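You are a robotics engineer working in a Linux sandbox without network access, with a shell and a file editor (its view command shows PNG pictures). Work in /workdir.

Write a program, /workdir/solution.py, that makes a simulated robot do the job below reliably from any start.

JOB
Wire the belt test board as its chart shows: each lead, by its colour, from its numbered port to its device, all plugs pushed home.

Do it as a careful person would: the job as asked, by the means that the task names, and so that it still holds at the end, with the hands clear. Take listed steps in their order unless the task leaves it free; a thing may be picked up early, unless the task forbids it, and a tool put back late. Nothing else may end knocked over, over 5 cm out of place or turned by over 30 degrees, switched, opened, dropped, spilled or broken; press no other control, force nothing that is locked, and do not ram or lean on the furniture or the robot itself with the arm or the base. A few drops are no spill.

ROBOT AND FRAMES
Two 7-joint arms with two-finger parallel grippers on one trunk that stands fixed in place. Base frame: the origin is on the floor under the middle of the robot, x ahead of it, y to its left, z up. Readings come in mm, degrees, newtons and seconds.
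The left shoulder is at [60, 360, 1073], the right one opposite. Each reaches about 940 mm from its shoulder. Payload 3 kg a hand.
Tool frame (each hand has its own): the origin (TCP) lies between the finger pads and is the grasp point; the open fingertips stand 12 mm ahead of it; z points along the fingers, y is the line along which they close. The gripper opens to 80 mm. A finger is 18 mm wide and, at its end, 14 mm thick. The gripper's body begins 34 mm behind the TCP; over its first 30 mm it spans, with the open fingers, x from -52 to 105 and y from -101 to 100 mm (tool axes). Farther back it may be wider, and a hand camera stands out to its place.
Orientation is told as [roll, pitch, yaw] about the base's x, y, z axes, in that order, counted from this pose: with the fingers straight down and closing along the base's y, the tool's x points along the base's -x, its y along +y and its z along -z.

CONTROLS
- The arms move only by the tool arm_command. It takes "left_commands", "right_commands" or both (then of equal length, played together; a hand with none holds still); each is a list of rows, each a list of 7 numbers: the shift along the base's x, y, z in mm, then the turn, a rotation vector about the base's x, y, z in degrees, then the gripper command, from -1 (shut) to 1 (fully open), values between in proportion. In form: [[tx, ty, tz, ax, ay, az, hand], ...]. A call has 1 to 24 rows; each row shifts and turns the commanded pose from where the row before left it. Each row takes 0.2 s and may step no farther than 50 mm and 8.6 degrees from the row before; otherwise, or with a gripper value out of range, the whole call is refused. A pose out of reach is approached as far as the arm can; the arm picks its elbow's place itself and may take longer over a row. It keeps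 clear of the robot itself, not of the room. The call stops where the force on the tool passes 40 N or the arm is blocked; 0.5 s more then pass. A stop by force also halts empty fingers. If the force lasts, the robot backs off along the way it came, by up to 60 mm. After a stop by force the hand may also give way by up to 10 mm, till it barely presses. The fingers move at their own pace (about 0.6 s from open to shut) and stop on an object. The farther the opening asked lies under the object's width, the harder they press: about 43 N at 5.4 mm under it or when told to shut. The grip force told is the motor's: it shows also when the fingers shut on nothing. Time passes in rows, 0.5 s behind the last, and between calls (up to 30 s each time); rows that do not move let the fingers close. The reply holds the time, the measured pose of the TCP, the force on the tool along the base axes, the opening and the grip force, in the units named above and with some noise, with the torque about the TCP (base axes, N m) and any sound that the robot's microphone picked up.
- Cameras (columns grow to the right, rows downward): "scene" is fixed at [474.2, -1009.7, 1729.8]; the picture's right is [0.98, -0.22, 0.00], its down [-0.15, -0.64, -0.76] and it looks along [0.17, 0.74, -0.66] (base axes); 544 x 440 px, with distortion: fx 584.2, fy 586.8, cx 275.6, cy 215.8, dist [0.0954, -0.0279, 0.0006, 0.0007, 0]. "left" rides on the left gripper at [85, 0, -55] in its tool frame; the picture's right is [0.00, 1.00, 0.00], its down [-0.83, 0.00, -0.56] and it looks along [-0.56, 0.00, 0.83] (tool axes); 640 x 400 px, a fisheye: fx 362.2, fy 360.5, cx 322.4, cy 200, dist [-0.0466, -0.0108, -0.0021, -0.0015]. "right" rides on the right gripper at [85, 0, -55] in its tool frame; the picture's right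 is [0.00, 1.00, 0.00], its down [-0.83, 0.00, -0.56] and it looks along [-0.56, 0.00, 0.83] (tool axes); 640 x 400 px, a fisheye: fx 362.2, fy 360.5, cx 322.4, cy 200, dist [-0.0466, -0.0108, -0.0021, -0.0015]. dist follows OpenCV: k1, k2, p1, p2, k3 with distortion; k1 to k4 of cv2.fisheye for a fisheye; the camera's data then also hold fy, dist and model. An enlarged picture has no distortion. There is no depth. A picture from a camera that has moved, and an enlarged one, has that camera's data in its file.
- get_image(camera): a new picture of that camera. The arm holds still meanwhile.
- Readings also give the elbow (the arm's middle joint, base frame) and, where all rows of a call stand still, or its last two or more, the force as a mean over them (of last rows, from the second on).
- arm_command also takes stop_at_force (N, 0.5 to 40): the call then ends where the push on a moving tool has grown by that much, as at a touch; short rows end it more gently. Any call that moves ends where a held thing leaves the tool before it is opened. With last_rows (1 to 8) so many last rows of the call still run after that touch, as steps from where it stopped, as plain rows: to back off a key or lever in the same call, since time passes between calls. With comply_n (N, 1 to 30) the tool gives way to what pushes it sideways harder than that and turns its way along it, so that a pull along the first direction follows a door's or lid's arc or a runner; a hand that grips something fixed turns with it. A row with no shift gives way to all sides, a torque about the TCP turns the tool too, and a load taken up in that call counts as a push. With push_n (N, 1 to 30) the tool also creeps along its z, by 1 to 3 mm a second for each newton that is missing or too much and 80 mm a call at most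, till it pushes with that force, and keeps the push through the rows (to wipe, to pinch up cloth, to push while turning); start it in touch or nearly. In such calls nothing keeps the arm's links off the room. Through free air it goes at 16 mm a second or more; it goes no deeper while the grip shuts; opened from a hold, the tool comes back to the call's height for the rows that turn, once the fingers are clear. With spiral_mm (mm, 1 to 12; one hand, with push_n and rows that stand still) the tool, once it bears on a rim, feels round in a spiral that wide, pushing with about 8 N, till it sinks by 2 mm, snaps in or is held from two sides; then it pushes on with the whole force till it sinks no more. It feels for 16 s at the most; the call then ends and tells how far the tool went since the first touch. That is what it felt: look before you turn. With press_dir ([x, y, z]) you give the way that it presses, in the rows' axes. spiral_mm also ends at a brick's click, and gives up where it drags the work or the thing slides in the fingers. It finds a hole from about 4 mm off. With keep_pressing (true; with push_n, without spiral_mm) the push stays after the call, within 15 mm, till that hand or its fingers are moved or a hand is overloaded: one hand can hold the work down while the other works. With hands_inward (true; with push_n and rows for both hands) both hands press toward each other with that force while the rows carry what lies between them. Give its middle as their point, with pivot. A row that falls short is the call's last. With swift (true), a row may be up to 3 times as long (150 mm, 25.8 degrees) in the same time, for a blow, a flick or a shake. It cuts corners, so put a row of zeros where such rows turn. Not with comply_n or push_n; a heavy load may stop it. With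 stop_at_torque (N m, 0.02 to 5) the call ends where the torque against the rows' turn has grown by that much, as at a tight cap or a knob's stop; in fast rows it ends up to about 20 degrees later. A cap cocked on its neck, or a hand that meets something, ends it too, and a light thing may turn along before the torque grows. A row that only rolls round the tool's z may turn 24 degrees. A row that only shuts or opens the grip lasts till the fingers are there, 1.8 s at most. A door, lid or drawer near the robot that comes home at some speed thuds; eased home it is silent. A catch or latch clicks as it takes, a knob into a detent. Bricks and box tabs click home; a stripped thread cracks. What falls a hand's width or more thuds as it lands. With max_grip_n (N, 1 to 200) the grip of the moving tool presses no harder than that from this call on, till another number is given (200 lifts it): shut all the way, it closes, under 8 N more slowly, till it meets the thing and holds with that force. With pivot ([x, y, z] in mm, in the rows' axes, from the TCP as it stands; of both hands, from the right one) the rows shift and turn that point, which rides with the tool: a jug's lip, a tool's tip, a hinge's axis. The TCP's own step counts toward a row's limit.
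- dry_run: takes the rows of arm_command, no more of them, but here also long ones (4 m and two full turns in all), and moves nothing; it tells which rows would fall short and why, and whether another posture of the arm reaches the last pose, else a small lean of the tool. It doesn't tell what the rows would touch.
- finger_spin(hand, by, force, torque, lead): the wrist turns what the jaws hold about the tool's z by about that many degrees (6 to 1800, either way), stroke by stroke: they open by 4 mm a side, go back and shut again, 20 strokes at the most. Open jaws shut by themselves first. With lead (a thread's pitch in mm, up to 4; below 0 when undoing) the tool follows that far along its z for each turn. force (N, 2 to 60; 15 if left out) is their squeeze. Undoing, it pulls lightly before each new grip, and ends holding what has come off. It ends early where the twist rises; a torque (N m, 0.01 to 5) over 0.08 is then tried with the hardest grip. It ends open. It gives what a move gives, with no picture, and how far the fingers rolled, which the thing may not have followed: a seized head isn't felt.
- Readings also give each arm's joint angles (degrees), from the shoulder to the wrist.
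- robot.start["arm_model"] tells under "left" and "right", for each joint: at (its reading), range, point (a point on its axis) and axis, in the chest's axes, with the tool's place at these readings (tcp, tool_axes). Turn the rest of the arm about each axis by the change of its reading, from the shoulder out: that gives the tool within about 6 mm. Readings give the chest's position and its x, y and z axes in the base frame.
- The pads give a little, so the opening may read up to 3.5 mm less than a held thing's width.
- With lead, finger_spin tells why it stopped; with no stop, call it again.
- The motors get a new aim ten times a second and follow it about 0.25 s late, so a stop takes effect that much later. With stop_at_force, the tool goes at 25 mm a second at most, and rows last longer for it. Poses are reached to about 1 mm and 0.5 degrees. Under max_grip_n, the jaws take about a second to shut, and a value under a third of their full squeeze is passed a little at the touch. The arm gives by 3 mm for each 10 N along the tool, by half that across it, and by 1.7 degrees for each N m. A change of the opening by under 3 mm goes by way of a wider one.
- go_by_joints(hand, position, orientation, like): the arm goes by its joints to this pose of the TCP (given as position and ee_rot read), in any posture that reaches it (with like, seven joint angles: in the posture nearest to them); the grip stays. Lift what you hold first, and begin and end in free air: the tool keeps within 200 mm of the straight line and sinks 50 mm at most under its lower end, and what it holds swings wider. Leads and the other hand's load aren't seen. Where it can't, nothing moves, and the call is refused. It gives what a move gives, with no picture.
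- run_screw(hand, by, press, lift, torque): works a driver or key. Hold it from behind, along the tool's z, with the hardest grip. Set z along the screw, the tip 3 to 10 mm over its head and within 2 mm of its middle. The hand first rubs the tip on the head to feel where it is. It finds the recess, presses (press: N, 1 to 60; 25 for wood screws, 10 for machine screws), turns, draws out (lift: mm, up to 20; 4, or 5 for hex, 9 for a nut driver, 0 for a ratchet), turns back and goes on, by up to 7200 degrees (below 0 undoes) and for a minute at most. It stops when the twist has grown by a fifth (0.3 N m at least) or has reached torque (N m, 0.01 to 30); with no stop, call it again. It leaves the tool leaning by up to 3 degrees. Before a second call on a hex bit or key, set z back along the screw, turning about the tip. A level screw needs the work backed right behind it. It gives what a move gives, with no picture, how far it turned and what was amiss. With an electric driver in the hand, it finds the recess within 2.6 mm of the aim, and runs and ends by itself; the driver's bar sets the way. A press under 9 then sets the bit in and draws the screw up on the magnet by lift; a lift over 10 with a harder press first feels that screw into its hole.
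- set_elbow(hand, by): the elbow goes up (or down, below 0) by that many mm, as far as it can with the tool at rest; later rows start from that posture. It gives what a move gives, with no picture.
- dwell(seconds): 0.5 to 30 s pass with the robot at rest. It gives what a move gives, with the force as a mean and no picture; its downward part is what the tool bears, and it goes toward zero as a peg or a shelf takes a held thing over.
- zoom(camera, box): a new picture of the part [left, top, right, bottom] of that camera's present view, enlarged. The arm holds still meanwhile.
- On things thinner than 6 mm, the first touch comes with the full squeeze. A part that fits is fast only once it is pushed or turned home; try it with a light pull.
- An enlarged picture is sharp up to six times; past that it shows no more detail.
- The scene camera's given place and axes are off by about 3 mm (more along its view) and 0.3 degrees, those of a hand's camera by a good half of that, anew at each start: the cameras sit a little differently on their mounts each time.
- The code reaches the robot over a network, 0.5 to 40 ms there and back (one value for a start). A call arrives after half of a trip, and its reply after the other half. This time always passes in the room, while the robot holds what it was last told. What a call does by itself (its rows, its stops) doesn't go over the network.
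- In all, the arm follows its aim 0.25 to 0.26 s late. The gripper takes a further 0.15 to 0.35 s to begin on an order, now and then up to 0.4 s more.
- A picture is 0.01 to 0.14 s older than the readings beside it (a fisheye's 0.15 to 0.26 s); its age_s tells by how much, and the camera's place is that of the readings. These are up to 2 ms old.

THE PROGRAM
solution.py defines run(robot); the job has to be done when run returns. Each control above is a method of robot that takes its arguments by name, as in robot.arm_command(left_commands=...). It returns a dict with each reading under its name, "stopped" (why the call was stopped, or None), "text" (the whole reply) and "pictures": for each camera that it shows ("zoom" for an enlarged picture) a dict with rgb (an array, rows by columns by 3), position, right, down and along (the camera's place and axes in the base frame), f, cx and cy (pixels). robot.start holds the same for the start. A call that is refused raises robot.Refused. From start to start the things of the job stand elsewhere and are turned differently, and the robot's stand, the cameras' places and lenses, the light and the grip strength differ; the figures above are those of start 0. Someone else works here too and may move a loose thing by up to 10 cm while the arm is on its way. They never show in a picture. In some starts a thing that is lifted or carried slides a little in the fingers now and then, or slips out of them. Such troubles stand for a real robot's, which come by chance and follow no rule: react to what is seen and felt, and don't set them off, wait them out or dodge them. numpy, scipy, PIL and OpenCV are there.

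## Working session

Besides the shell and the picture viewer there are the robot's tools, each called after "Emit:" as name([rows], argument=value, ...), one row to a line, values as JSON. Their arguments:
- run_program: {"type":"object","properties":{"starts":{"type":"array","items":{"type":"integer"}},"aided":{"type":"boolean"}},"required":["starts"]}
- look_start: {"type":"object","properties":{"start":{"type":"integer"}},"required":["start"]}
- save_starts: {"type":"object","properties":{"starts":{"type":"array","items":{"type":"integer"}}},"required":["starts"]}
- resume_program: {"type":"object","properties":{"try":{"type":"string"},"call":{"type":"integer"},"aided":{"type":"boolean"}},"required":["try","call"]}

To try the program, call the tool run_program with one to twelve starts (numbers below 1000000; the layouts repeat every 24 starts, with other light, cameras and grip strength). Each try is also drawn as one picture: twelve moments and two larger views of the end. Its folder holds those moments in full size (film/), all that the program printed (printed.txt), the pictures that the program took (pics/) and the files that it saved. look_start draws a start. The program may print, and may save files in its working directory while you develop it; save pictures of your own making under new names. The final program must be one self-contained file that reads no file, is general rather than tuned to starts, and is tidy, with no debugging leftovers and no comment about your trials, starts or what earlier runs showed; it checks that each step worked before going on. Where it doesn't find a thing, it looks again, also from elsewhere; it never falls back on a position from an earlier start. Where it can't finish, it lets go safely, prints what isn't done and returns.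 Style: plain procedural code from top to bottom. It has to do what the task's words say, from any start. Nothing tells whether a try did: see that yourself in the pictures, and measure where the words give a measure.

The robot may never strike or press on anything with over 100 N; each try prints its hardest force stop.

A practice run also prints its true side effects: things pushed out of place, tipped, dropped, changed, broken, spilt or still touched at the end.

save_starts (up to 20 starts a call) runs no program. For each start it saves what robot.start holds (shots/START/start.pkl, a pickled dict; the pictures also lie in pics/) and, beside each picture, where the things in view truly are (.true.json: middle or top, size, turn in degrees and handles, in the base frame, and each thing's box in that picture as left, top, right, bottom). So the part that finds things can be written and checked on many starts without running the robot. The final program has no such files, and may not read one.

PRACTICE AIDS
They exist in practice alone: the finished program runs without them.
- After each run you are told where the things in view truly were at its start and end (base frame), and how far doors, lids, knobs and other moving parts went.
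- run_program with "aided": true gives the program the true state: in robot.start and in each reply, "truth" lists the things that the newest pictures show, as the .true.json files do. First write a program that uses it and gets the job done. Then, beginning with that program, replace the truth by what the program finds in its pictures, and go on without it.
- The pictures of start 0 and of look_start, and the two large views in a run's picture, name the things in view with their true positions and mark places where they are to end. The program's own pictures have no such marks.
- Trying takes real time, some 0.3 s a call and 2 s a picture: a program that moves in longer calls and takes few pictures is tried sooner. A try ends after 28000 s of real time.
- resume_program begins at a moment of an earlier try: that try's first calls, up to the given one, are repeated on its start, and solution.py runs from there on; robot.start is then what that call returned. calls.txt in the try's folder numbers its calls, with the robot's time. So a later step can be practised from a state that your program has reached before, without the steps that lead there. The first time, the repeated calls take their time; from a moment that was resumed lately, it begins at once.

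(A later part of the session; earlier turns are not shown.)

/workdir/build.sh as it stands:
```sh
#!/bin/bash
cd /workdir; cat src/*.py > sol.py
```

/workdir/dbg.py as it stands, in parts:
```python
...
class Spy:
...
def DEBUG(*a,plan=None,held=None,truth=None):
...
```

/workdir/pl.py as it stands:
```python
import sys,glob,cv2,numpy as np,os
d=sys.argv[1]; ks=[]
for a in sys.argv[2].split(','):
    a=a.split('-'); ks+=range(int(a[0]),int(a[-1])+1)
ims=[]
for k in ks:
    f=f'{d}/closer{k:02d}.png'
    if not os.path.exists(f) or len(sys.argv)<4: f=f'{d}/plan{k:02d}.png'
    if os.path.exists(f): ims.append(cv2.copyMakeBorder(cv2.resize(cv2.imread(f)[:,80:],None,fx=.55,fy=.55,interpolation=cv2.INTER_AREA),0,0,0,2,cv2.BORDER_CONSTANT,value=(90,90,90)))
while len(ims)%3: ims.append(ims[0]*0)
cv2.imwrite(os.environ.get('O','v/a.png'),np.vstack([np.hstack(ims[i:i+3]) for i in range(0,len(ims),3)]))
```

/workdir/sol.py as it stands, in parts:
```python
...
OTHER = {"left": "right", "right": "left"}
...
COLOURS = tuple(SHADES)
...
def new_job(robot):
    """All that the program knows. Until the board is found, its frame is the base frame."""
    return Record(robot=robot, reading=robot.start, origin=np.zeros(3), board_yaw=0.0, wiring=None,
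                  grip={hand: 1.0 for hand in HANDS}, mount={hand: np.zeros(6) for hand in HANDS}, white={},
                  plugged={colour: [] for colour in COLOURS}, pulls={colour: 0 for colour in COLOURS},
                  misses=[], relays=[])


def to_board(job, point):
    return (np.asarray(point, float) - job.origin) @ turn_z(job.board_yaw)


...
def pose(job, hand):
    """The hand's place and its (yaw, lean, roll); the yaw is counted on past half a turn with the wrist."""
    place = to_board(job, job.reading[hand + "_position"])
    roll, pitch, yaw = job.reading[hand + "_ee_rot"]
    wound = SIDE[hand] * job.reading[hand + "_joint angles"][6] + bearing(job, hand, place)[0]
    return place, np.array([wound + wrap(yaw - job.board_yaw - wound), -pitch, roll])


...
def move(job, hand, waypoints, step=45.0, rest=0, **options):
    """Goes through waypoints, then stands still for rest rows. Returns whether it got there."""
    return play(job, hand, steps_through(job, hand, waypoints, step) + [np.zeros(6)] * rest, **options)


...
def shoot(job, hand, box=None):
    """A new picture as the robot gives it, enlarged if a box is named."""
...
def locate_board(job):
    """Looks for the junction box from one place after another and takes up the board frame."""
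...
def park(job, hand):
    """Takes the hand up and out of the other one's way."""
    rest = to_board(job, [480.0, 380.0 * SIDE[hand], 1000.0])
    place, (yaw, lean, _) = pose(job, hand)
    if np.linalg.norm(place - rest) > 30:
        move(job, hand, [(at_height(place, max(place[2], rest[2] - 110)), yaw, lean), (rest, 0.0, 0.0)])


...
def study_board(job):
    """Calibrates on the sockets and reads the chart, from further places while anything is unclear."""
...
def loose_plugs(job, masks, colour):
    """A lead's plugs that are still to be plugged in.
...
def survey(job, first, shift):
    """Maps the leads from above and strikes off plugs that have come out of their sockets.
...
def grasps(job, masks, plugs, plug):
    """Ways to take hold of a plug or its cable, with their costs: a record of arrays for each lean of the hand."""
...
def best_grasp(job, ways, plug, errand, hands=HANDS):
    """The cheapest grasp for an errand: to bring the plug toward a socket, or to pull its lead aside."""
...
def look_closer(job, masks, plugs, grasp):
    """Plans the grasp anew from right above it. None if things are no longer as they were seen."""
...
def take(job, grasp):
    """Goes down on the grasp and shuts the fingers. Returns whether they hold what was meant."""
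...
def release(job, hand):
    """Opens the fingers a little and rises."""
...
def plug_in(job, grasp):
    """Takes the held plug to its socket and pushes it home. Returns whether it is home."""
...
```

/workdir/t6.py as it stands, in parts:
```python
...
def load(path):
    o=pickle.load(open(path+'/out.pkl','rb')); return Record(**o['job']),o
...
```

View /workdir/start0/pics/000_scene.png

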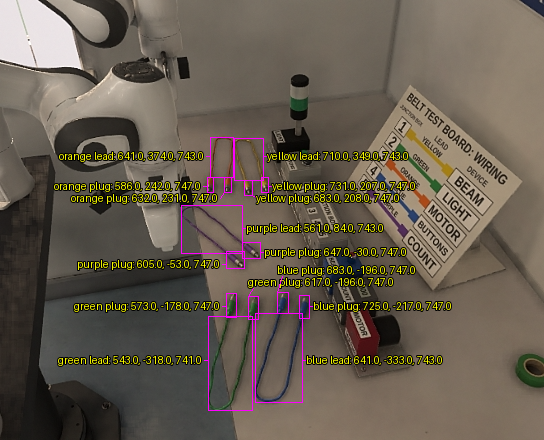

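```bash
cd /workdir; python3 pl.py runs/015_start18 1-23; python3 lg.py runs/015_start18; ls runs/015_start18 | head -80 | tr '\n' ' '; ls shots | tr '\n' ' '
```

```text
1 t=60 n38 R green>pull relay c0.1 yaw 79 l10 f0 w14 b158 at -77,-448 ;~relay c0.1 ;low 1.3 ;gap 4.1
2 t=95 n59 R blue>pull relay c0.1 yaw 79 l10 f0 w14 b158 at -130,-334 ;~relay c0.1 ;low 1.5 ;gap 3.5
3 t=130 n81 L purple>-84 direct c0.3 yaw -110 l10 f0 w28 b7 at -166,-69 ;~direct c0.3 ;low 1.3 ;gap 14.4 ;fit [-7.87 0.41 -2.34 0.91 0. ] 1.0 0.06 ;push [12.2 0.4 -0.6] [ 0.1 0.2 -0.5] S True ;seated purple -84 0.46 true (3, [771.0, 16.0, 792.0], 90) ;Ip-84:-0.13/771
4 t=178 n112 L purple>-255 relay c8.2 yaw -97 l10 f0 w30 b56 at -239,-135 ;~relay c8.5 ;low 1.5 ;gap 3.2 ;spot (([-172., -352., 14.]), (-75.0))
5 t=215 n136 R purple>-255 direct c0.0 yaw -74 l10 f0 w23 b7 at -178,-334 ;~direct c0.0 ;low 1.8 ;gap 14.1 ;fit [-2.04 0.52 -3.59 4.24 0.04] 1.0 0.06 ;push [13. 0.3 0.3] [-1.1 0. 0.3] S True
6 t=263 n165 L orange>0 direct c0.0 yaw -95 l10 f0 w23 b7 at -202,274 ;~direct c0.0 ;low 1.5 ;gap 14.3 ;fit [-6.49 0.79 -0.85 -1.48 -0.81] 1.0 0.08 ;push [10.8 0.1 0.1] [-0.4 0.4 -1.7] S True ;seated orange 0 1.0 true (6, [771.0, 100.0, 792.0], 90) ;seated purple -84 0.19 true (6, [770.0, 16.0, 792.0], 90) ;Ip-84:0.0/770
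7 t=311 n195 L orange>-345 relay c5.0 yaw 55 l10 f0 w23 b7 at -125,271 ;~relay c5.0 ;low 1.6 ;gap 14.3 ;spot (([-160., 80., 14.]), (90.0))
8 t=345 n217 R orange>-345 direct c0.0 yaw 82 l10 f0 w23 b7 at -162,72 ;~direct c0.0 ;low 1.5 ;gap 14.2 ;fit [-4.94 0.6 -1.27 -1.11 0.39] 1.0 0.08 ;push [10.7 0.6 0.2] [-0.7 0.1 -0.6] S True
9 t=388 n247 L yellow>-175 relay c8.1 yaw -59 l10 f0 w25 b65 at -101,299 ;~relay c8.6 ;low 1.4 ;gap 3.8 ;spot (([-172., 80., 14.]), (75.0))
10 t=427 n269 R yellow>-175 direct c1.5 yaw 11 l10 f0 w36 b7 at -144,62 ;~direct c1.5 ;low 2.5 ;gap 14.3 ;fit [-3.11 0.75 -1.68 1.64 0.34] 1.0 0.07 ;push [11.3 0.6 0.6] [-1.6 -1. 1.3] S True
11 t=467 n297 L yellow>84 direct c1.2 yaw 78 l10 f0 w44 b7 at -112,62 ;~direct c1.2 ;low 1.6 ;gap 14.5 ;fit [-6.38 0.46 -1.31 0.13 -0.01] 1.0 0.07 ;push [11.3 0.3 0.4] [0.1 0.2 0.6] S True ;seated yellow 84 0.71 true (11, [771.0, 184.0, 792.0], 90)
12 t=510 n324 R blue>210 relay c6.2 yaw 90 l10 f0 w23 b3 at -113,-420 ;~relay c5.0 ;low 1.5 ;gap 14.4 ;spot (([-160., 64., 14.]), (60.0))
13 t=546 n347 L blue>210 direct c0.0 yaw 75 l10 f0 w23 b7 at -166,51 ;~direct c0.0 ;low 1.4 ;gap 14.1 ;fit [-5.54 0.43 -1.84 0.16 1.35] 1.0 0.07 ;push [11.6 0.5 0.9] [-0. -0.3 0.2] S True ;seated blue 210 0.5 true (13, [770.0, 310.0, 793.0], 88)
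14 t=596 n375 L blue>-42 direct c9.5 yaw -108 l10 f0 w62 b3 at -162,-208 ;~none
15 t=613 n385 L blue>-42 relay c10.1 yaw -94 l10 f0 w19 b170 at -136,-46 ;~relay c9.5 ;low 6.2
16 t=635 n399 L blue>-42 direct c10.6 yaw -110 l10 f0 w44 b7 at -156,-205 ;~none ;Ip-84:0.03/770
17 t=658 n411 L blue>-42 relay c12.8 yaw -95 l10 f0 w19 b170 at -142,-45 ;~relay c13.2 ;low 5.0
18 t=679 n424 L blue>-42 relay c13.6 yaw -93 l10 f0 w14 b92 at -141,-123 ;~relay c13.3 ;low 1.4 ;gap 0.0
19 t=706 n442 R blue>-42 relay c14.2 yaw 88 l10 f180 w14 b92 at -142,-122 ;~relay c10.5 ;low 1.4 ;gap 3.4 ;spot (([-196., 32., 14.]), (-90.0))
20 t=741 n464 L blue>-42 direct c0.0 yaw -85 l10 f0 w23 b7 at -193,35 ;~direct c0.0 ;low 1.5 ;gap 14.4 ;fit [-4.88 0.81 -1.95 1.01 0.34] 1.0 0.06 ;push [11.3 0.4 -0.2] [-1.9 -0.3 0.7] S True ;seated yellow 84 0.38 true (20, [770.0, 184.0, 792.0], 90) ;Iy84:-0.39/770
21 t=785 n495 R green>335 relay c5.0 yaw -46 l10 f0 w23 b7 at -23,-560 ;~relay c5.0 ;low 1.7 ;gap 14.3 ;spot (([-160., 64., 14.]), (60.0)) ;seated orange -345 0.46 true (21, [770.0, -245.0, 792.0], 90) ;Io-345:-0.96/770
22 t=826 n520 L green>335 direct c0.0 yaw 60 l10 f0 w23 b7 at -167,55 ;~direct c0.0 ;low 1.6 ;gap 14.3 ;fit [-4.79 0.59 -1.99 -1.72 0.86] 1.0 0.07 ;push [13.3 0.6 -0.4] [-0.8 0.2 -0.5] S True ;Iy84:-0.26/770 ;Ip-84:0.21/770
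23 t=875 n552 L green>42 direct c3.6 yaw -82 l10 f0 w29 b7 at -164,-100 ;~direct c4.5 ;low 1.3 ;gap 14.4 ;fit [-7.17 0.53 -2.39 -0.64 -1.95] 0.94 0.08 ;push [13.8 -0.4 0.3] [-3.3 0.7 -0.2] S True ;Ig335:-1.28/770 ;Ib210:-0.52/770 ;Iy84:-0.43/770 ;Ig42:-1.09/770 ;Io0:0.21/770 ;Ib-42:-0.04/770 ;Ip-84:0.71/770 ;Iy-175:-0.17/770 ;Ip-255:0.3/770 ;Io-345:-0.69/770 ;end 938.2
calls.txt closer01.pkl closer01.png closer02.pkl closer02.png closer03.pkl closer03.png closer04.pkl closer04.png closer05.pkl closer05.png closer06.pkl closer06.png closer07.pkl closer07.png closer08.pkl closer08.png closer09.pkl closer09.png closer10.pkl closer10.png closer11.pkl closer11.png closer12.pkl closer12.png closer13.pkl closer13.png closer14.pkl closer14.png closer15.pkl closer15.png closer16.pkl closer16.png closer17.pkl closer17.png closer18.pkl closer18.png closer19.pkl closer19.png closer20.pkl closer20.png closer21.pkl closer21.png closer22.pkl closer22.png closer23.pkl closer23.png film film.png fit03_01.png fit03_02.png fit05_03.png fit06_04.png fit06_05.png fit08_06.png fit10_07.png fit11_08.png fit13_09.png fit16_10.png fit20_11.png fit20_12.png fit21_13.png fit22_14.png fit22_15.png fit22_16.png fit23_17.png fit23_18.png fit23_19.png fit23_20.png fit23_21.png fit23_22.png fit23_23.png fit23_24.png fit23_25.png fit23_26.png fit23_27.png log.txt pics plan01.pkl plan01.png 0 1 10 11 12 13 14 15 16 17 18 19 2 20 21 22 23 3 4 5 6 7 8 9 
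```

View /workdir/v/a.png

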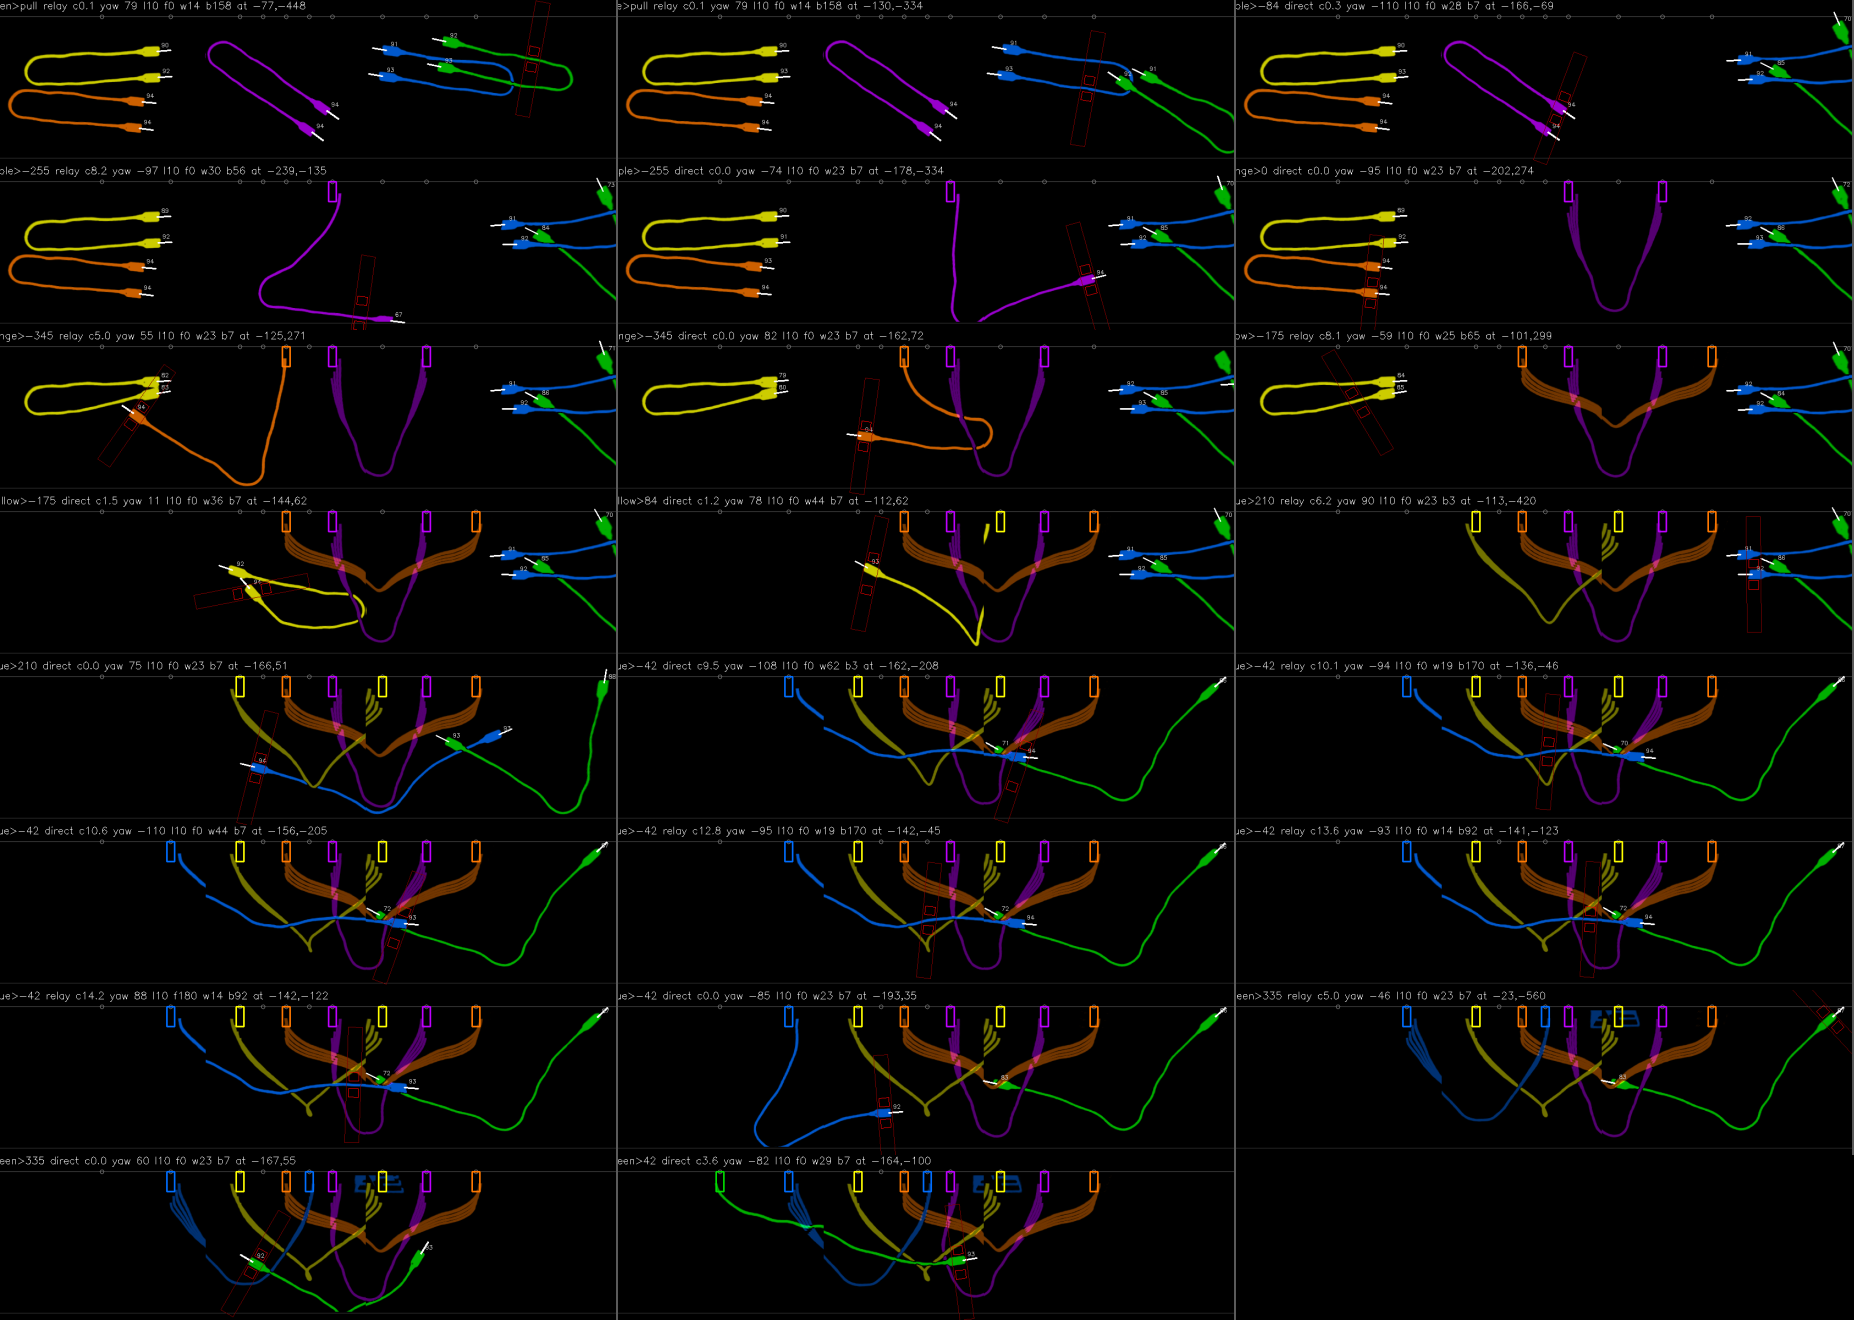

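```bash
cd /workdir; for s in 0 7 13 18; do grep '^plan' runs/015_start$s/log.txt | awk '{print $2,$3,$4,$5}' | sed -n '1p;10p;20p;$p' | tr '\n' '|'; stat -c '%y' runs/015_start$s/plan01.png runs/015_start$s/log.txt | cut -c12-19 | tr '\n' ' '; echo; done; python3 lg.py runs/015_start0 1 24; python3 pl.py runs/015_start0 1-24; O=v/b.png python3 pl.py runs/015_start7 1-24
```

```text
1 t=61 real 102|10 t=392 real 547|20 t=737 real 1125|45 t=988 real 1505|17:58:28 18:21:55 
1 t=62 real 104|10 t=423 real 571|20 t=883 real 1419|45 t=1263 real 2124|17:58:31 18:32:15 
1 t=61 real 106|10 t=420 real 557|20 t=714 real 1029|45 t=941 real 1389|17:58:32 18:19:59 
1 t=60 real 92|10 t=427 real 554|20 t=741 real 1109|23 t=875 real 1478|17:58:17 18:23:32 

1 t=61 n38 R blue>pull relay c0.1 yaw 66 l10 f0 w14 b158 at -135,-373 ;~relay c0.1 ;low 1.4 ;gap 3.2
2 t=94 n58 R green>pull relay c0.1 yaw 69 l10 f0 w14 b158 at -228,-351 ;~relay c0.1 ;low 1.3 ;gap 3.3
3 t=129 n78 R purple>-255 direct c0.0 yaw -61 l10 f0 w23 b7 at -182,-47 ;~direct c0.0 ;low 1.5 ;gap 13.9 ;fit [-3.03 1.45 -1.54 -0.4 -0.46] 1.0 0.06 ;push [12.1 0.2 0.2] [-1.7 -0.1 0.5] S True
4 t=172 n107 R purple>-84 direct c0.3 yaw 34 l10 f0 w28 b7 at -88,10 ;~direct c0.3 ;low 1.4 ;gap 14.1 ;fit [-4.05 1.44 -1.61 -1.47 -0.34] 1.0 0.06 ;push [11.8 0.3 -0.1] [-0.3 -0.9 0.1] S True ;seated purple -84 0.5 true (4, [770.0, -84.0, 792.0], 90)
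5 t=211 n134 L orange>0 direct c0.0 yaw -102 l10 f0 w23 b7 at -150,238 ;~direct c0.0 ;low 1.4 ;gap 13.8 ;fit [-3.2 1.22 -1.56 -0.95 -0.36] 1.0 0.07 ;push [10.6 -0.1 -0.1] [-1. 0. 0.9] S True
6 t=253 n161 L orange>-345 relay c6.9 yaw -6 l10 f180 w14 b20 at -233,39 ;~relay c6.9 ;low 1.4 ;gap 3.0 ;spot (([-172., 96., 14.]), (90.0))
7 t=288 n184 L orange>-345 relay c6.9 yaw -14 l10 f180 w14 b20 at -234,56 ;~relay c6.9 ;low 1.6 ;gap 2.6 ;spot (([-172., 144., 14.]), (90.0))
8 t=321 n206 L orange>-345 relay c6.9 yaw -21 l10 f180 w14 b20 at -233,64 ;~relay c6.9 ;low 1.3 ;gap 2.5 ;spot (([-172., 192., 14.]), (75.0)) ;seated orange 0 1.0 true (8, [764.0, 2.0, 791.0], 93)
9 t=357 n227 L orange>-345 relay c7.1 yaw -6 l10 f180 w14 b29 at -227,46 ;~relay c6.9 ;low 1.3 ;gap 2.7 ;spot (([-136., 112., 14.]), (75.0)) ;seated orange 0 1.0 true (9, [764.0, 0.0, 789.0], 96)
10 t=392 n250 L orange>-345 relay c6.9 yaw -29 l10 f180 w14 b20 at -234,71 ;~relay c6.9 ;low 1.5 ;gap 3.0 ;spot (([-208., 112., 14.]), (105.0)) ;Io0:/764
11 t=430 n276 L orange>0 relay c8.7 yaw 12 l10 f0 w14 b122 at -131,273 ;~none
12 t=447 n285 L yellow>-175 relay c10.1 yaw -60 l10 f0 w19 b170 at -91,369 ;~relay c10.4 ;low 1.6 ;gap 3.0 ;spot (([-172., 160., 14.]), (75.0))
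13 t=488 n309 R yellow>-175 direct c0.0 yaw 47 l10 f0 w23 b7 at -101,125 ;~direct c0.0 ;low 1.3 ;gap 14.1 ;fit [-3.83 1.51 -1.91 3.44 0.85] 1.0 0.06 ;push [12.3 0.7 0.2] [-0.8 -0.4 1.1] S True
14 t=531 n336 L yellow>84 direct c0.0 yaw 82 l10 f0 w23 b7 at -176,51 ;~direct c0.0 ;low 1.4 ;gap 14.0 ;fit [-6.65 1.46 -1.65 1.91 0.63] 1.0 0.06 ;push [11.3 1.2 0.9] [-1.5 0.3 0. ] S True
15 t=574 n360 R blue>-42 direct c2.7 yaw 136 l10 f0 w36 b7 at -106,-434 ;~direct c3.8 ;low 8.7
16 t=597 n374 R blue>-42 direct c6.4 yaw 136 l10 f0 w36 b7 at -106,-433 ;~direct c6.7 ;low 11.2
17 t=622 n391 R blue>-42 relay c7.1 yaw 102 l10 f0 w14 b47 at -95,-473 ;~relay c7.4 ;low 1.3 ;gap 2.6 ;spot (([-184., -256., 14.]), (105.0))
18 t=658 n414 R blue>-42 direct c0.0 yaw 74 l10 f0 w23 b7 at -118,-353 ;~direct c0.0 ;low 1.3 ;gap 13.8 ;fit [-3.95 1.41 -1.72 3.89 0.57] 0.99 0.06 ;push [11.7 0.4 0.9] [-1.9 -0.5 -1. ] S True
19 t=697 n440 L blue>210 relay c6.9 yaw 5 l10 f180 w14 b20 at -233,-80 ;~relay c6.9 ;low 1.4 ;gap 3.6 ;spot (([-172., 240., 14.]), (75.0)) ;seated blue -42 0.0 true (19, [770.0, -42.0, 792.0], 89) ;Ib-42:/770
20 t=737 n465 R green>335 relay c5.0 yaw 89 l10 f0 w23 b7 at -157,-439 ;~relay c5.0 ;low 1.5 ;gap 14.1 ;spot (([-148., 64., 14.]), (60.0)) ;carry False stopped in row 13 (right hand): the held thing left the tool; the commanded pose is now the measured one 0.0 [-0.6 0.8 -1.5] N N N N
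```

View /workdir/v/a.png

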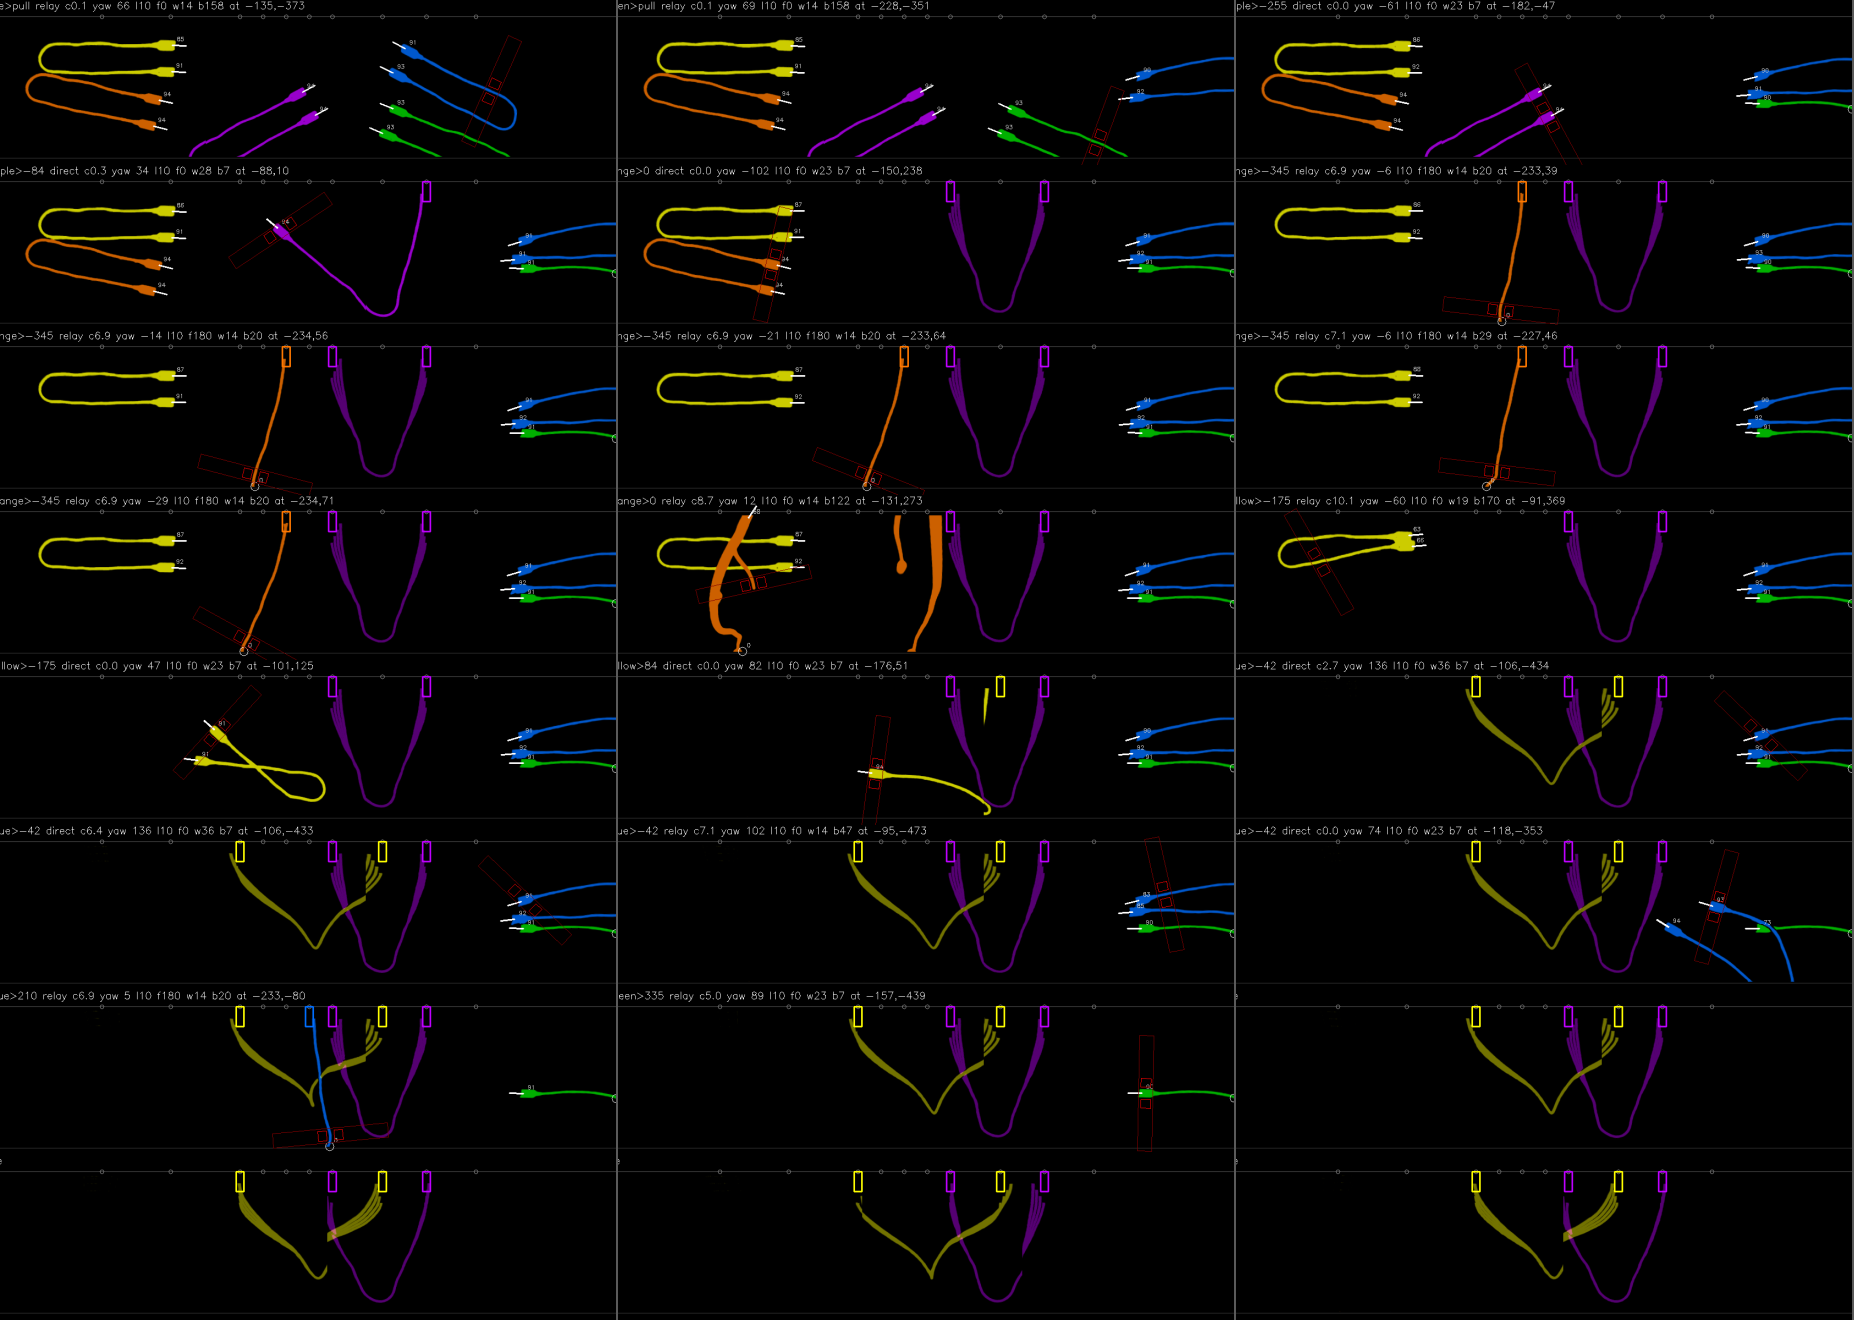

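```bash
cd /workdir; cat > exp.sh <<'EOF'
#!/bin/bash
# exp.sh file.py : solution.py = sol.py + experiment
cd /workdir; ./build.sh; (echo "import sys; sys.path.insert(0,'/workdir')"; cat sol.py; echo; cat $1) > solution.py
EOF
chmod +x exp.sh; mkdir -p ex; cat > ex/lift.py <<'EOF'
import dbg
def snap(job, tag, colour):
    out = job.robot.get_image(camera="scene")
    cv2.imwrite("s_%s.png" % tag, out["pictures"]["scene"]["rgb"][..., ::-1])
    t = out.get("truth"); t = t.get('things', t) if isinstance(t, dict) else t
    if isinstance(t, dict): t = [x for v in t.values() for x in (v.get('things', []) if isinstance(v, dict) else v)]
    DEBUG(tag, [(x["name"][-4:], to_board(job, x["centre"]).round().tolist(), x.get("tilt"), x.get("turn")) for x in t if x["name"].startswith(colour + " plug")])
def side(job, hand, tag):
    cv2.imwrite("h_%s.png" % tag, shoot(job, hand)["rgb"][::-1, ::-1, ::-1])
def run(robot):
    robot = dbg.Spy(robot); job = new_job(robot)
    park(job, "right"); locate_board(job); study_board(job)
    masks = survey(job, "right", 0.0)
    plugs = [p for c in COLOURS for p in loose_plugs(job, masks, c)]
    plug = min([p for p in plugs if p.colour in ("orange", "yellow")], key=lambda p: p.place[0])
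    colour = plug.colour
    g = best_grasp(job, grasps(job, masks, plugs, plug), plug, Record(socket=job.wiring[colour][0]))
    DEBUG("plan", plan=(job, masks, plugs, g))
    park(job, OTHER[g.hand]); g = look_closer(job, masks, plugs, g); take(job, g)
    hand = g.hand
    move(job, "right", [(np.array([-200.0, -80, 330]), 90.0, 60.0)])
    p, (yaw, lean, _) = pose(job, hand)
    for z in (150, 250, 330, 400, 460, 520):
        move(job, hand, [(np.array([-140.0, p[1] + 20, z]), yaw, lean)], step=25.0, rest=3)
        snap(job, "up%d" % z, colour); side(job, "right", "up%d" % z)
    move(job, hand, [(np.array([-70.0, p[1] + 20, 520]), 0.0, lean)], step=25.0, rest=3)
    snap(job, "vturn", colour); side(job, "right", "vturn")
    park(job, "right")
    s = job.wiring[colour][0]
    for k, (y, z) in enumerate(((s + 280, 440), (s + 220, 370), (s + 150, 290), (s + 80, 190), (s, 88))):
        move(job, hand, [(np.array([-68.0, y, z]), 0.0, lean)], step=25.0, rest=3)
        snap(job, "w%d" % k, colour)
    if plug_in(job, g): job.plugged[colour].append(s)
    release(job, hand)
    masks = survey(job, hand, 0.0)
    plugs = [p for c in COLOURS for p in loose_plugs(job, masks, c)]
    DEBUG("plan", plan=(job, masks, plugs, None))
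EOF
./exp.sh ex/lift.py; python3 - <<'EOF'
import json,glob
for s in range(24):
    t=json.load(open(glob.glob(f'/workdir/shots/{s}/pics/*scene.true.json')[0]))
    t=t['things'] if isinstance(t,dict) else t
    if s==0: print([ (x['name']) for x in t]); print(t[0])
EOF
```

```text
['yellow lead', 'yellow plug', 'yellow plug', 'green lead', 'green plug', 'green plug', 'orange lead', 'orange plug', 'orange plug', 'blue lead', 'blue plug', 'blue plug', 'purple lead', 'purple plug', 'purple plug']
{'name': 'yellow lead', 'centre': [710.0, 349.0, 743.0], 'corners': [[729.0, 439.0, 742.0], [694.0, 443.0, 742.0], [684.0, 242.0, 747.0], [732.0, 241.0, 747.0]], 'top_z': 747.0, 'box': [234, 138, 263, 180]}
```

Emit:
run_program(starts=[0,18], aided=true)

```text
start 0: the program ran to its end; ended at 144 s after 101 calls; force stops 0; side effects: none; picture: runs/016_start0/film.png
truly, at the start (base frame, mm): yellow lead middle [710.0, 349.0, 743.0]; yellow plug middle [683.0, 208.0, 747.0], turned -1.0 degrees; yellow plug middle [731.0, 207.0, 747.0], turned 178.0 degrees; green lead middle [543.0, -318.0, 741.0]; green plug middle [573.0, -178.0, 747.0], turned -23.0 degrees; green plug middle [617.0, -196.0, 747.0], turned -23.0 degrees; orange lead middle [641.0, 374.0, 743.0]; orange plug middle [586.0, 242.0, 747.0], turned -12.0 degrees; orange plug middle [632.0, 231.0, 747.0], turned 167.0 degrees; blue lead middle [641.0, -333.0, 743.0]; blue plug middle [683.0, -196.0, 747.0], turned 153.0 degrees; blue plug middle [725.0, -217.0, 747.0], turned 152.0 degrees; purple lead middle [561.0, 84.0, 743.0]; purple plug middle [605.0, -53.0, 747.0], turned -152.0 degrees; purple plug middle [647.0, -30.0, 747.0], turned -152.0 degrees
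truly, at the end (base frame, mm): yellow lead middle [710.0, 348.0, 743.0]; yellow plug middle [682.0, 207.0, 748.0], turned 1.0 degrees; yellow plug middle [731.0, 207.0, 747.0], turned 178.0 degrees; green lead middle [543.0, -318.0, 741.0]; green plug middle [573.0, -178.0, 747.0], turned -23.0 degrees; green plug middle [617.0, -196.0, 747.0], turned -23.0 degrees; orange lead middle [581.0, 85.0, 747.0]; orange plug middle [729.0, 0.0, 748.0], turned 66.0 degrees; orange plug middle [665.0, 241.0, 748.0], turned 145.0 degrees; blue lead middle [641.0, -333.0, 743.0]; blue plug middle [683.0, -196.0, 747.0], turned 153.0 degrees; blue plug middle [725.0, -217.0, 747.0], turned 152.0 degrees; purple lead middle [557.0, 82.0, 742.0]; purple plug middle [599.0, -54.0, 748.0], turned -150.0 degrees; purple plug middle [646.0, -32.0, 748.0], turned -152.0 degrees

start 18: the program ran to its end; ended at 134 s after 98 calls; force stops 0; side effects: none; picture: runs/016_start18/film.png
truly, at the start (base frame, mm): yellow lead middle [692.0, 475.0, 743.0]; yellow plug middle [674.0, 333.0, 747.0], turned 3.0 degrees; yellow plug middle [721.0, 335.0, 747.0], turned -178.0 degrees; green lead middle [692.0, -325.0, 744.0]; green plug middle [696.0, -182.0, 747.0], turned 169.0 degrees; green plug middle [743.0, -191.0, 747.0], turned 169.0 degrees; orange lead middle [620.0, 504.0, 743.0]; orange plug middle [582.0, 366.0, 747.0], turned -5.0 degrees; orange plug middle [629.0, 361.0, 747.0], turned 174.0 degrees; blue lead middle [684.0, -221.0, 743.0]; blue plug middle [679.0, -78.0, 747.0], turned 172.0 degrees; blue plug middle [727.0, -84.0, 747.0], turned 171.0 degrees; purple lead middle [676.0, 155.0, 743.0]; purple plug middle [575.0, 53.0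, 747.0], turned -35.0 degrees; purple plug middle [614.0, 25.0, 747.0], turned 144.0 degrees
truly, at the end (base frame, mm): yellow lead middle [694.0, 476.0, 743.0]; yellow plug middle [674.0, 335.0, 748.0], turned -1.0 degrees; yellow plug middle [721.0, 335.0, 747.0], turned -178.0 degrees; green lead middle [692.0, -325.0, 744.0]; green plug middle [696.0, -182.0, 747.0], turned 169.0 degrees; green plug middle [743.0, -191.0, 747.0], turned 169.0 degrees; orange lead middle [604.0, 190.0, 753.0]; orange plug middle [770.0, 100.0, 792.0], turned 87.0 degrees; orange plug middle [640.0, 384.0, 748.0], turned 145.0 degrees; blue lead middle [684.0, -221.0, 743.0]; blue plug middle [679.0, -78.0, 747.0], turned 172.0 degrees; blue plug middle [727.0, -84.0, 747.0], turned 171.0 degrees; purple lead middle [676.0, 155.0, 743.0]; purple plug middle [575.0, 53.0, 747.0], turned -35.0 degrees; purple plug middle [614.0, 25.0, 747.0], turned 144.0 degrees
```

```bash
cd /workdir; cat > ms.py <<'EOF'
import sys,glob,cv2,numpy as np,os
# ms.py out cols scale files...
out,cols,sc=sys.argv[1],int(sys.argv[2]),float(sys.argv[3]); ims=[]
for f in sys.argv[4:]:
    im=cv2.imread(f)
    if os.environ.get('C'):
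        a=list(map(int,os.environ['C'].split(','))); im=im[a[1]:a[3],a[0]:a[2]]
    im=cv2.resize(im,None,fx=sc,fy=sc,interpolation=cv2.INTER_AREA if sc<1 else cv2.INTER_CUBIC)
    im=(255*(im/255.)**.75).astype(np.uint8)
    cv2.putText(im,os.path.basename(f)[:-4],(3,14),0,.5,(0,255,255)); ims.append(im)
h=max(i.shape[0] for i in ims); w=max(i.shape[1] for i in ims)
ims=[cv2.copyMakeBorder(i,0,h-i.shape[0]+2,0,w-i.shape[1]+2,cv2.BORDER_CONSTANT) for i in ims]
while len(ims)%cols: ims.append(ims[0]*0)
cv2.imwrite(out,np.vstack([np.hstack(ims[i:i+cols]) for i in range(0,len(ims),cols)]))
EOF
cut -c1-200 runs/016_start0/log.txt | tail -22; cut -c1-200 runs/016_start18/log.txt | tail -20; C=120,0,400,300 python3 ms.py v/a.png 6 1.1 runs/016_start0/s_*.png; python3 ms.py v/b.png 4 .7 runs/016_start0/h_*.png
```

```text
chart scores [0.9  0.88 0.94 0.87 0.94] [0.58 0.41 0.38 0.46 0.42]
plan 1 t=59 real 75 n38 L orange>0 direct c0.0 yaw -103 l10 f0 w23 b7 at -197,248
lowered 0.1 [ 0.3 -0.3 -0.5]
shut 13.6 43.1 [-199.   245.3   14.1]
up150 [('plug', [-140.0, 261.0, 143.0], 90, None), ('plug', [-152.0, 222.0, 8.0], 90, None)]
up250 [('plug', [-142.0, 260.0, 244.0], 90, None), ('plug', [-161.0, 209.0, 8.0], 90, None)]
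up330 [('plug', [-141.0, 262.0, 323.0], 90, None), ('plug', [-170.0, 202.0, 8.0], 90, None)]
up400 [('plug', [-141.0, 261.0, 394.0], 90, None), ('plug', [-137.0, 277.0, 19.0], 51, None)]
up460 [('plug', [-139.0, 259.0, 454.0], 91, None), ('plug', [-105.0, 373.0, 25.0], 0, None)]
up520 [('plug', [-141.0, 261.0, 513.0], 90, None), ('plug', [-109.0, 370.0, 70.0], 1, None)]
vturn [('plug', [-65.0, 265.0, 513.0], 90, None), ('plug', [-143.0, 291.0, 66.0], 4, None)]
w0 [('plug', [-64.0, 281.0, 433.0], 90, None), ('plug', [-133.0, 276.0, 26.0], 1, None)]
w1 [('plug', [-63.0, 219.0, 363.0], 90, None), ('plug', [-148.0, 259.0, 15.0], 63, None)]
w2 [('plug', [-62.0, 151.0, 283.0], 91, None), ('plug', [-148.0, 252.0, 8.0], 90, None)]
w3 [('plug', [-63.0, 79.0, 185.0], 90, None), ('plug', [-147.0, 257.0, 8.0], 90, None)]
w4 [('plug', [-62.0, 2.0, 82.0], 90, None), ('plug', [-128.0, 244.0, 8.0], 90, None)]
carry True None 13.6 [ 0.2 -0.4  0.2]
carry True None 13.6 [-0.6  0.5 -1.5]
fit [-0.55  1.81 -0.68 11.23  0.65] 0.97 0.07
push [9.2 0.8 4.6] [-1.9  0.9  0.1] stopped in row 3 (left hand): it sank and bears again, or is held from two sides; the commanded pose is now the measured one False
fit [-0.48  1.76 -0.69 12.66  0.77] 0.96 0.07
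plan 2 t=144 real 255 n101 none
plan 1 t=59 real 75 n38 L orange>0 direct c0.0 yaw -97 l10 f0 w23 b7 at -202,274
lowered 0.1 [ 0.1  0.5 -0.4]
shut 14.6 21.2 [-203.1  268.3   14. ]
up150 [('plug', [-142.0, 288.0, 145.0], 90, None), ('plug', [-172.0, 256.0, 9.0], 90, None)]
up250 [('plug', [-137.0, 287.0, 244.0], 90, None), ('plug', [-200.0, 252.0, 9.0], 90, None)]
up330 [('plug', [-140.0, 286.0, 324.0], 90, None), ('plug', [-211.0, 254.0, 9.0], 89, None)]
up400 [('plug', [-140.0, 288.0, 394.0], 90, None), ('plug', [-161.0, 302.0, 19.0], 55, None)]
up460 [('plug', [-141.0, 286.0, 455.0], 90, None), ('plug', [-124.0, 387.0, 26.0], 0, None)]
up520 [('plug', [-139.0, 287.0, 513.0], 90, None), ('plug', [-125.0, 379.0, 69.0], 3, None)]
vturn [('plug', [-68.0, 290.0, 515.0], 90, None), ('plug', [-150.0, 293.0, 68.0], 3, None)]
w0 [('plug', [-67.0, 278.0, 433.0], 90, None), ('plug', [-137.0, 291.0, 27.0], 3, None)]
w1 [('plug', [-66.0, 220.0, 365.0], 90, None), ('plug', [-112.0, 298.0, 27.0], 1, None)]
w2 [('plug', [-67.0, 151.0, 284.0], 90, None), ('plug', [-147.0, 290.0, 9.0], 90, None)]
w3 [('plug', [-65.0, 81.0, 185.0], 90, None), ('plug', [-146.0, 291.0, 9.0], 90, None)]
w4 [('plug', [-67.0, -0.0, 84.0], 90, None), ('plug', [-139.0, 284.0, 9.0], 90, None)]
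carry True None 14.5 [ 0.9 -0.  -0.4]
carry True None 14.5 [-0.1  0.8  0.2]
fit [-6.99  0.52 -0.4  -0.78 -0.21] 1.0 0.06
push [11.  -0.1  0.1] [-2.1  1.2  0.9] stopped in row 3 (left hand): it sank and bears again, or is held from two sides; the commanded pose is now the measured one True
plan 2 t=134 real 219 n98 none
```

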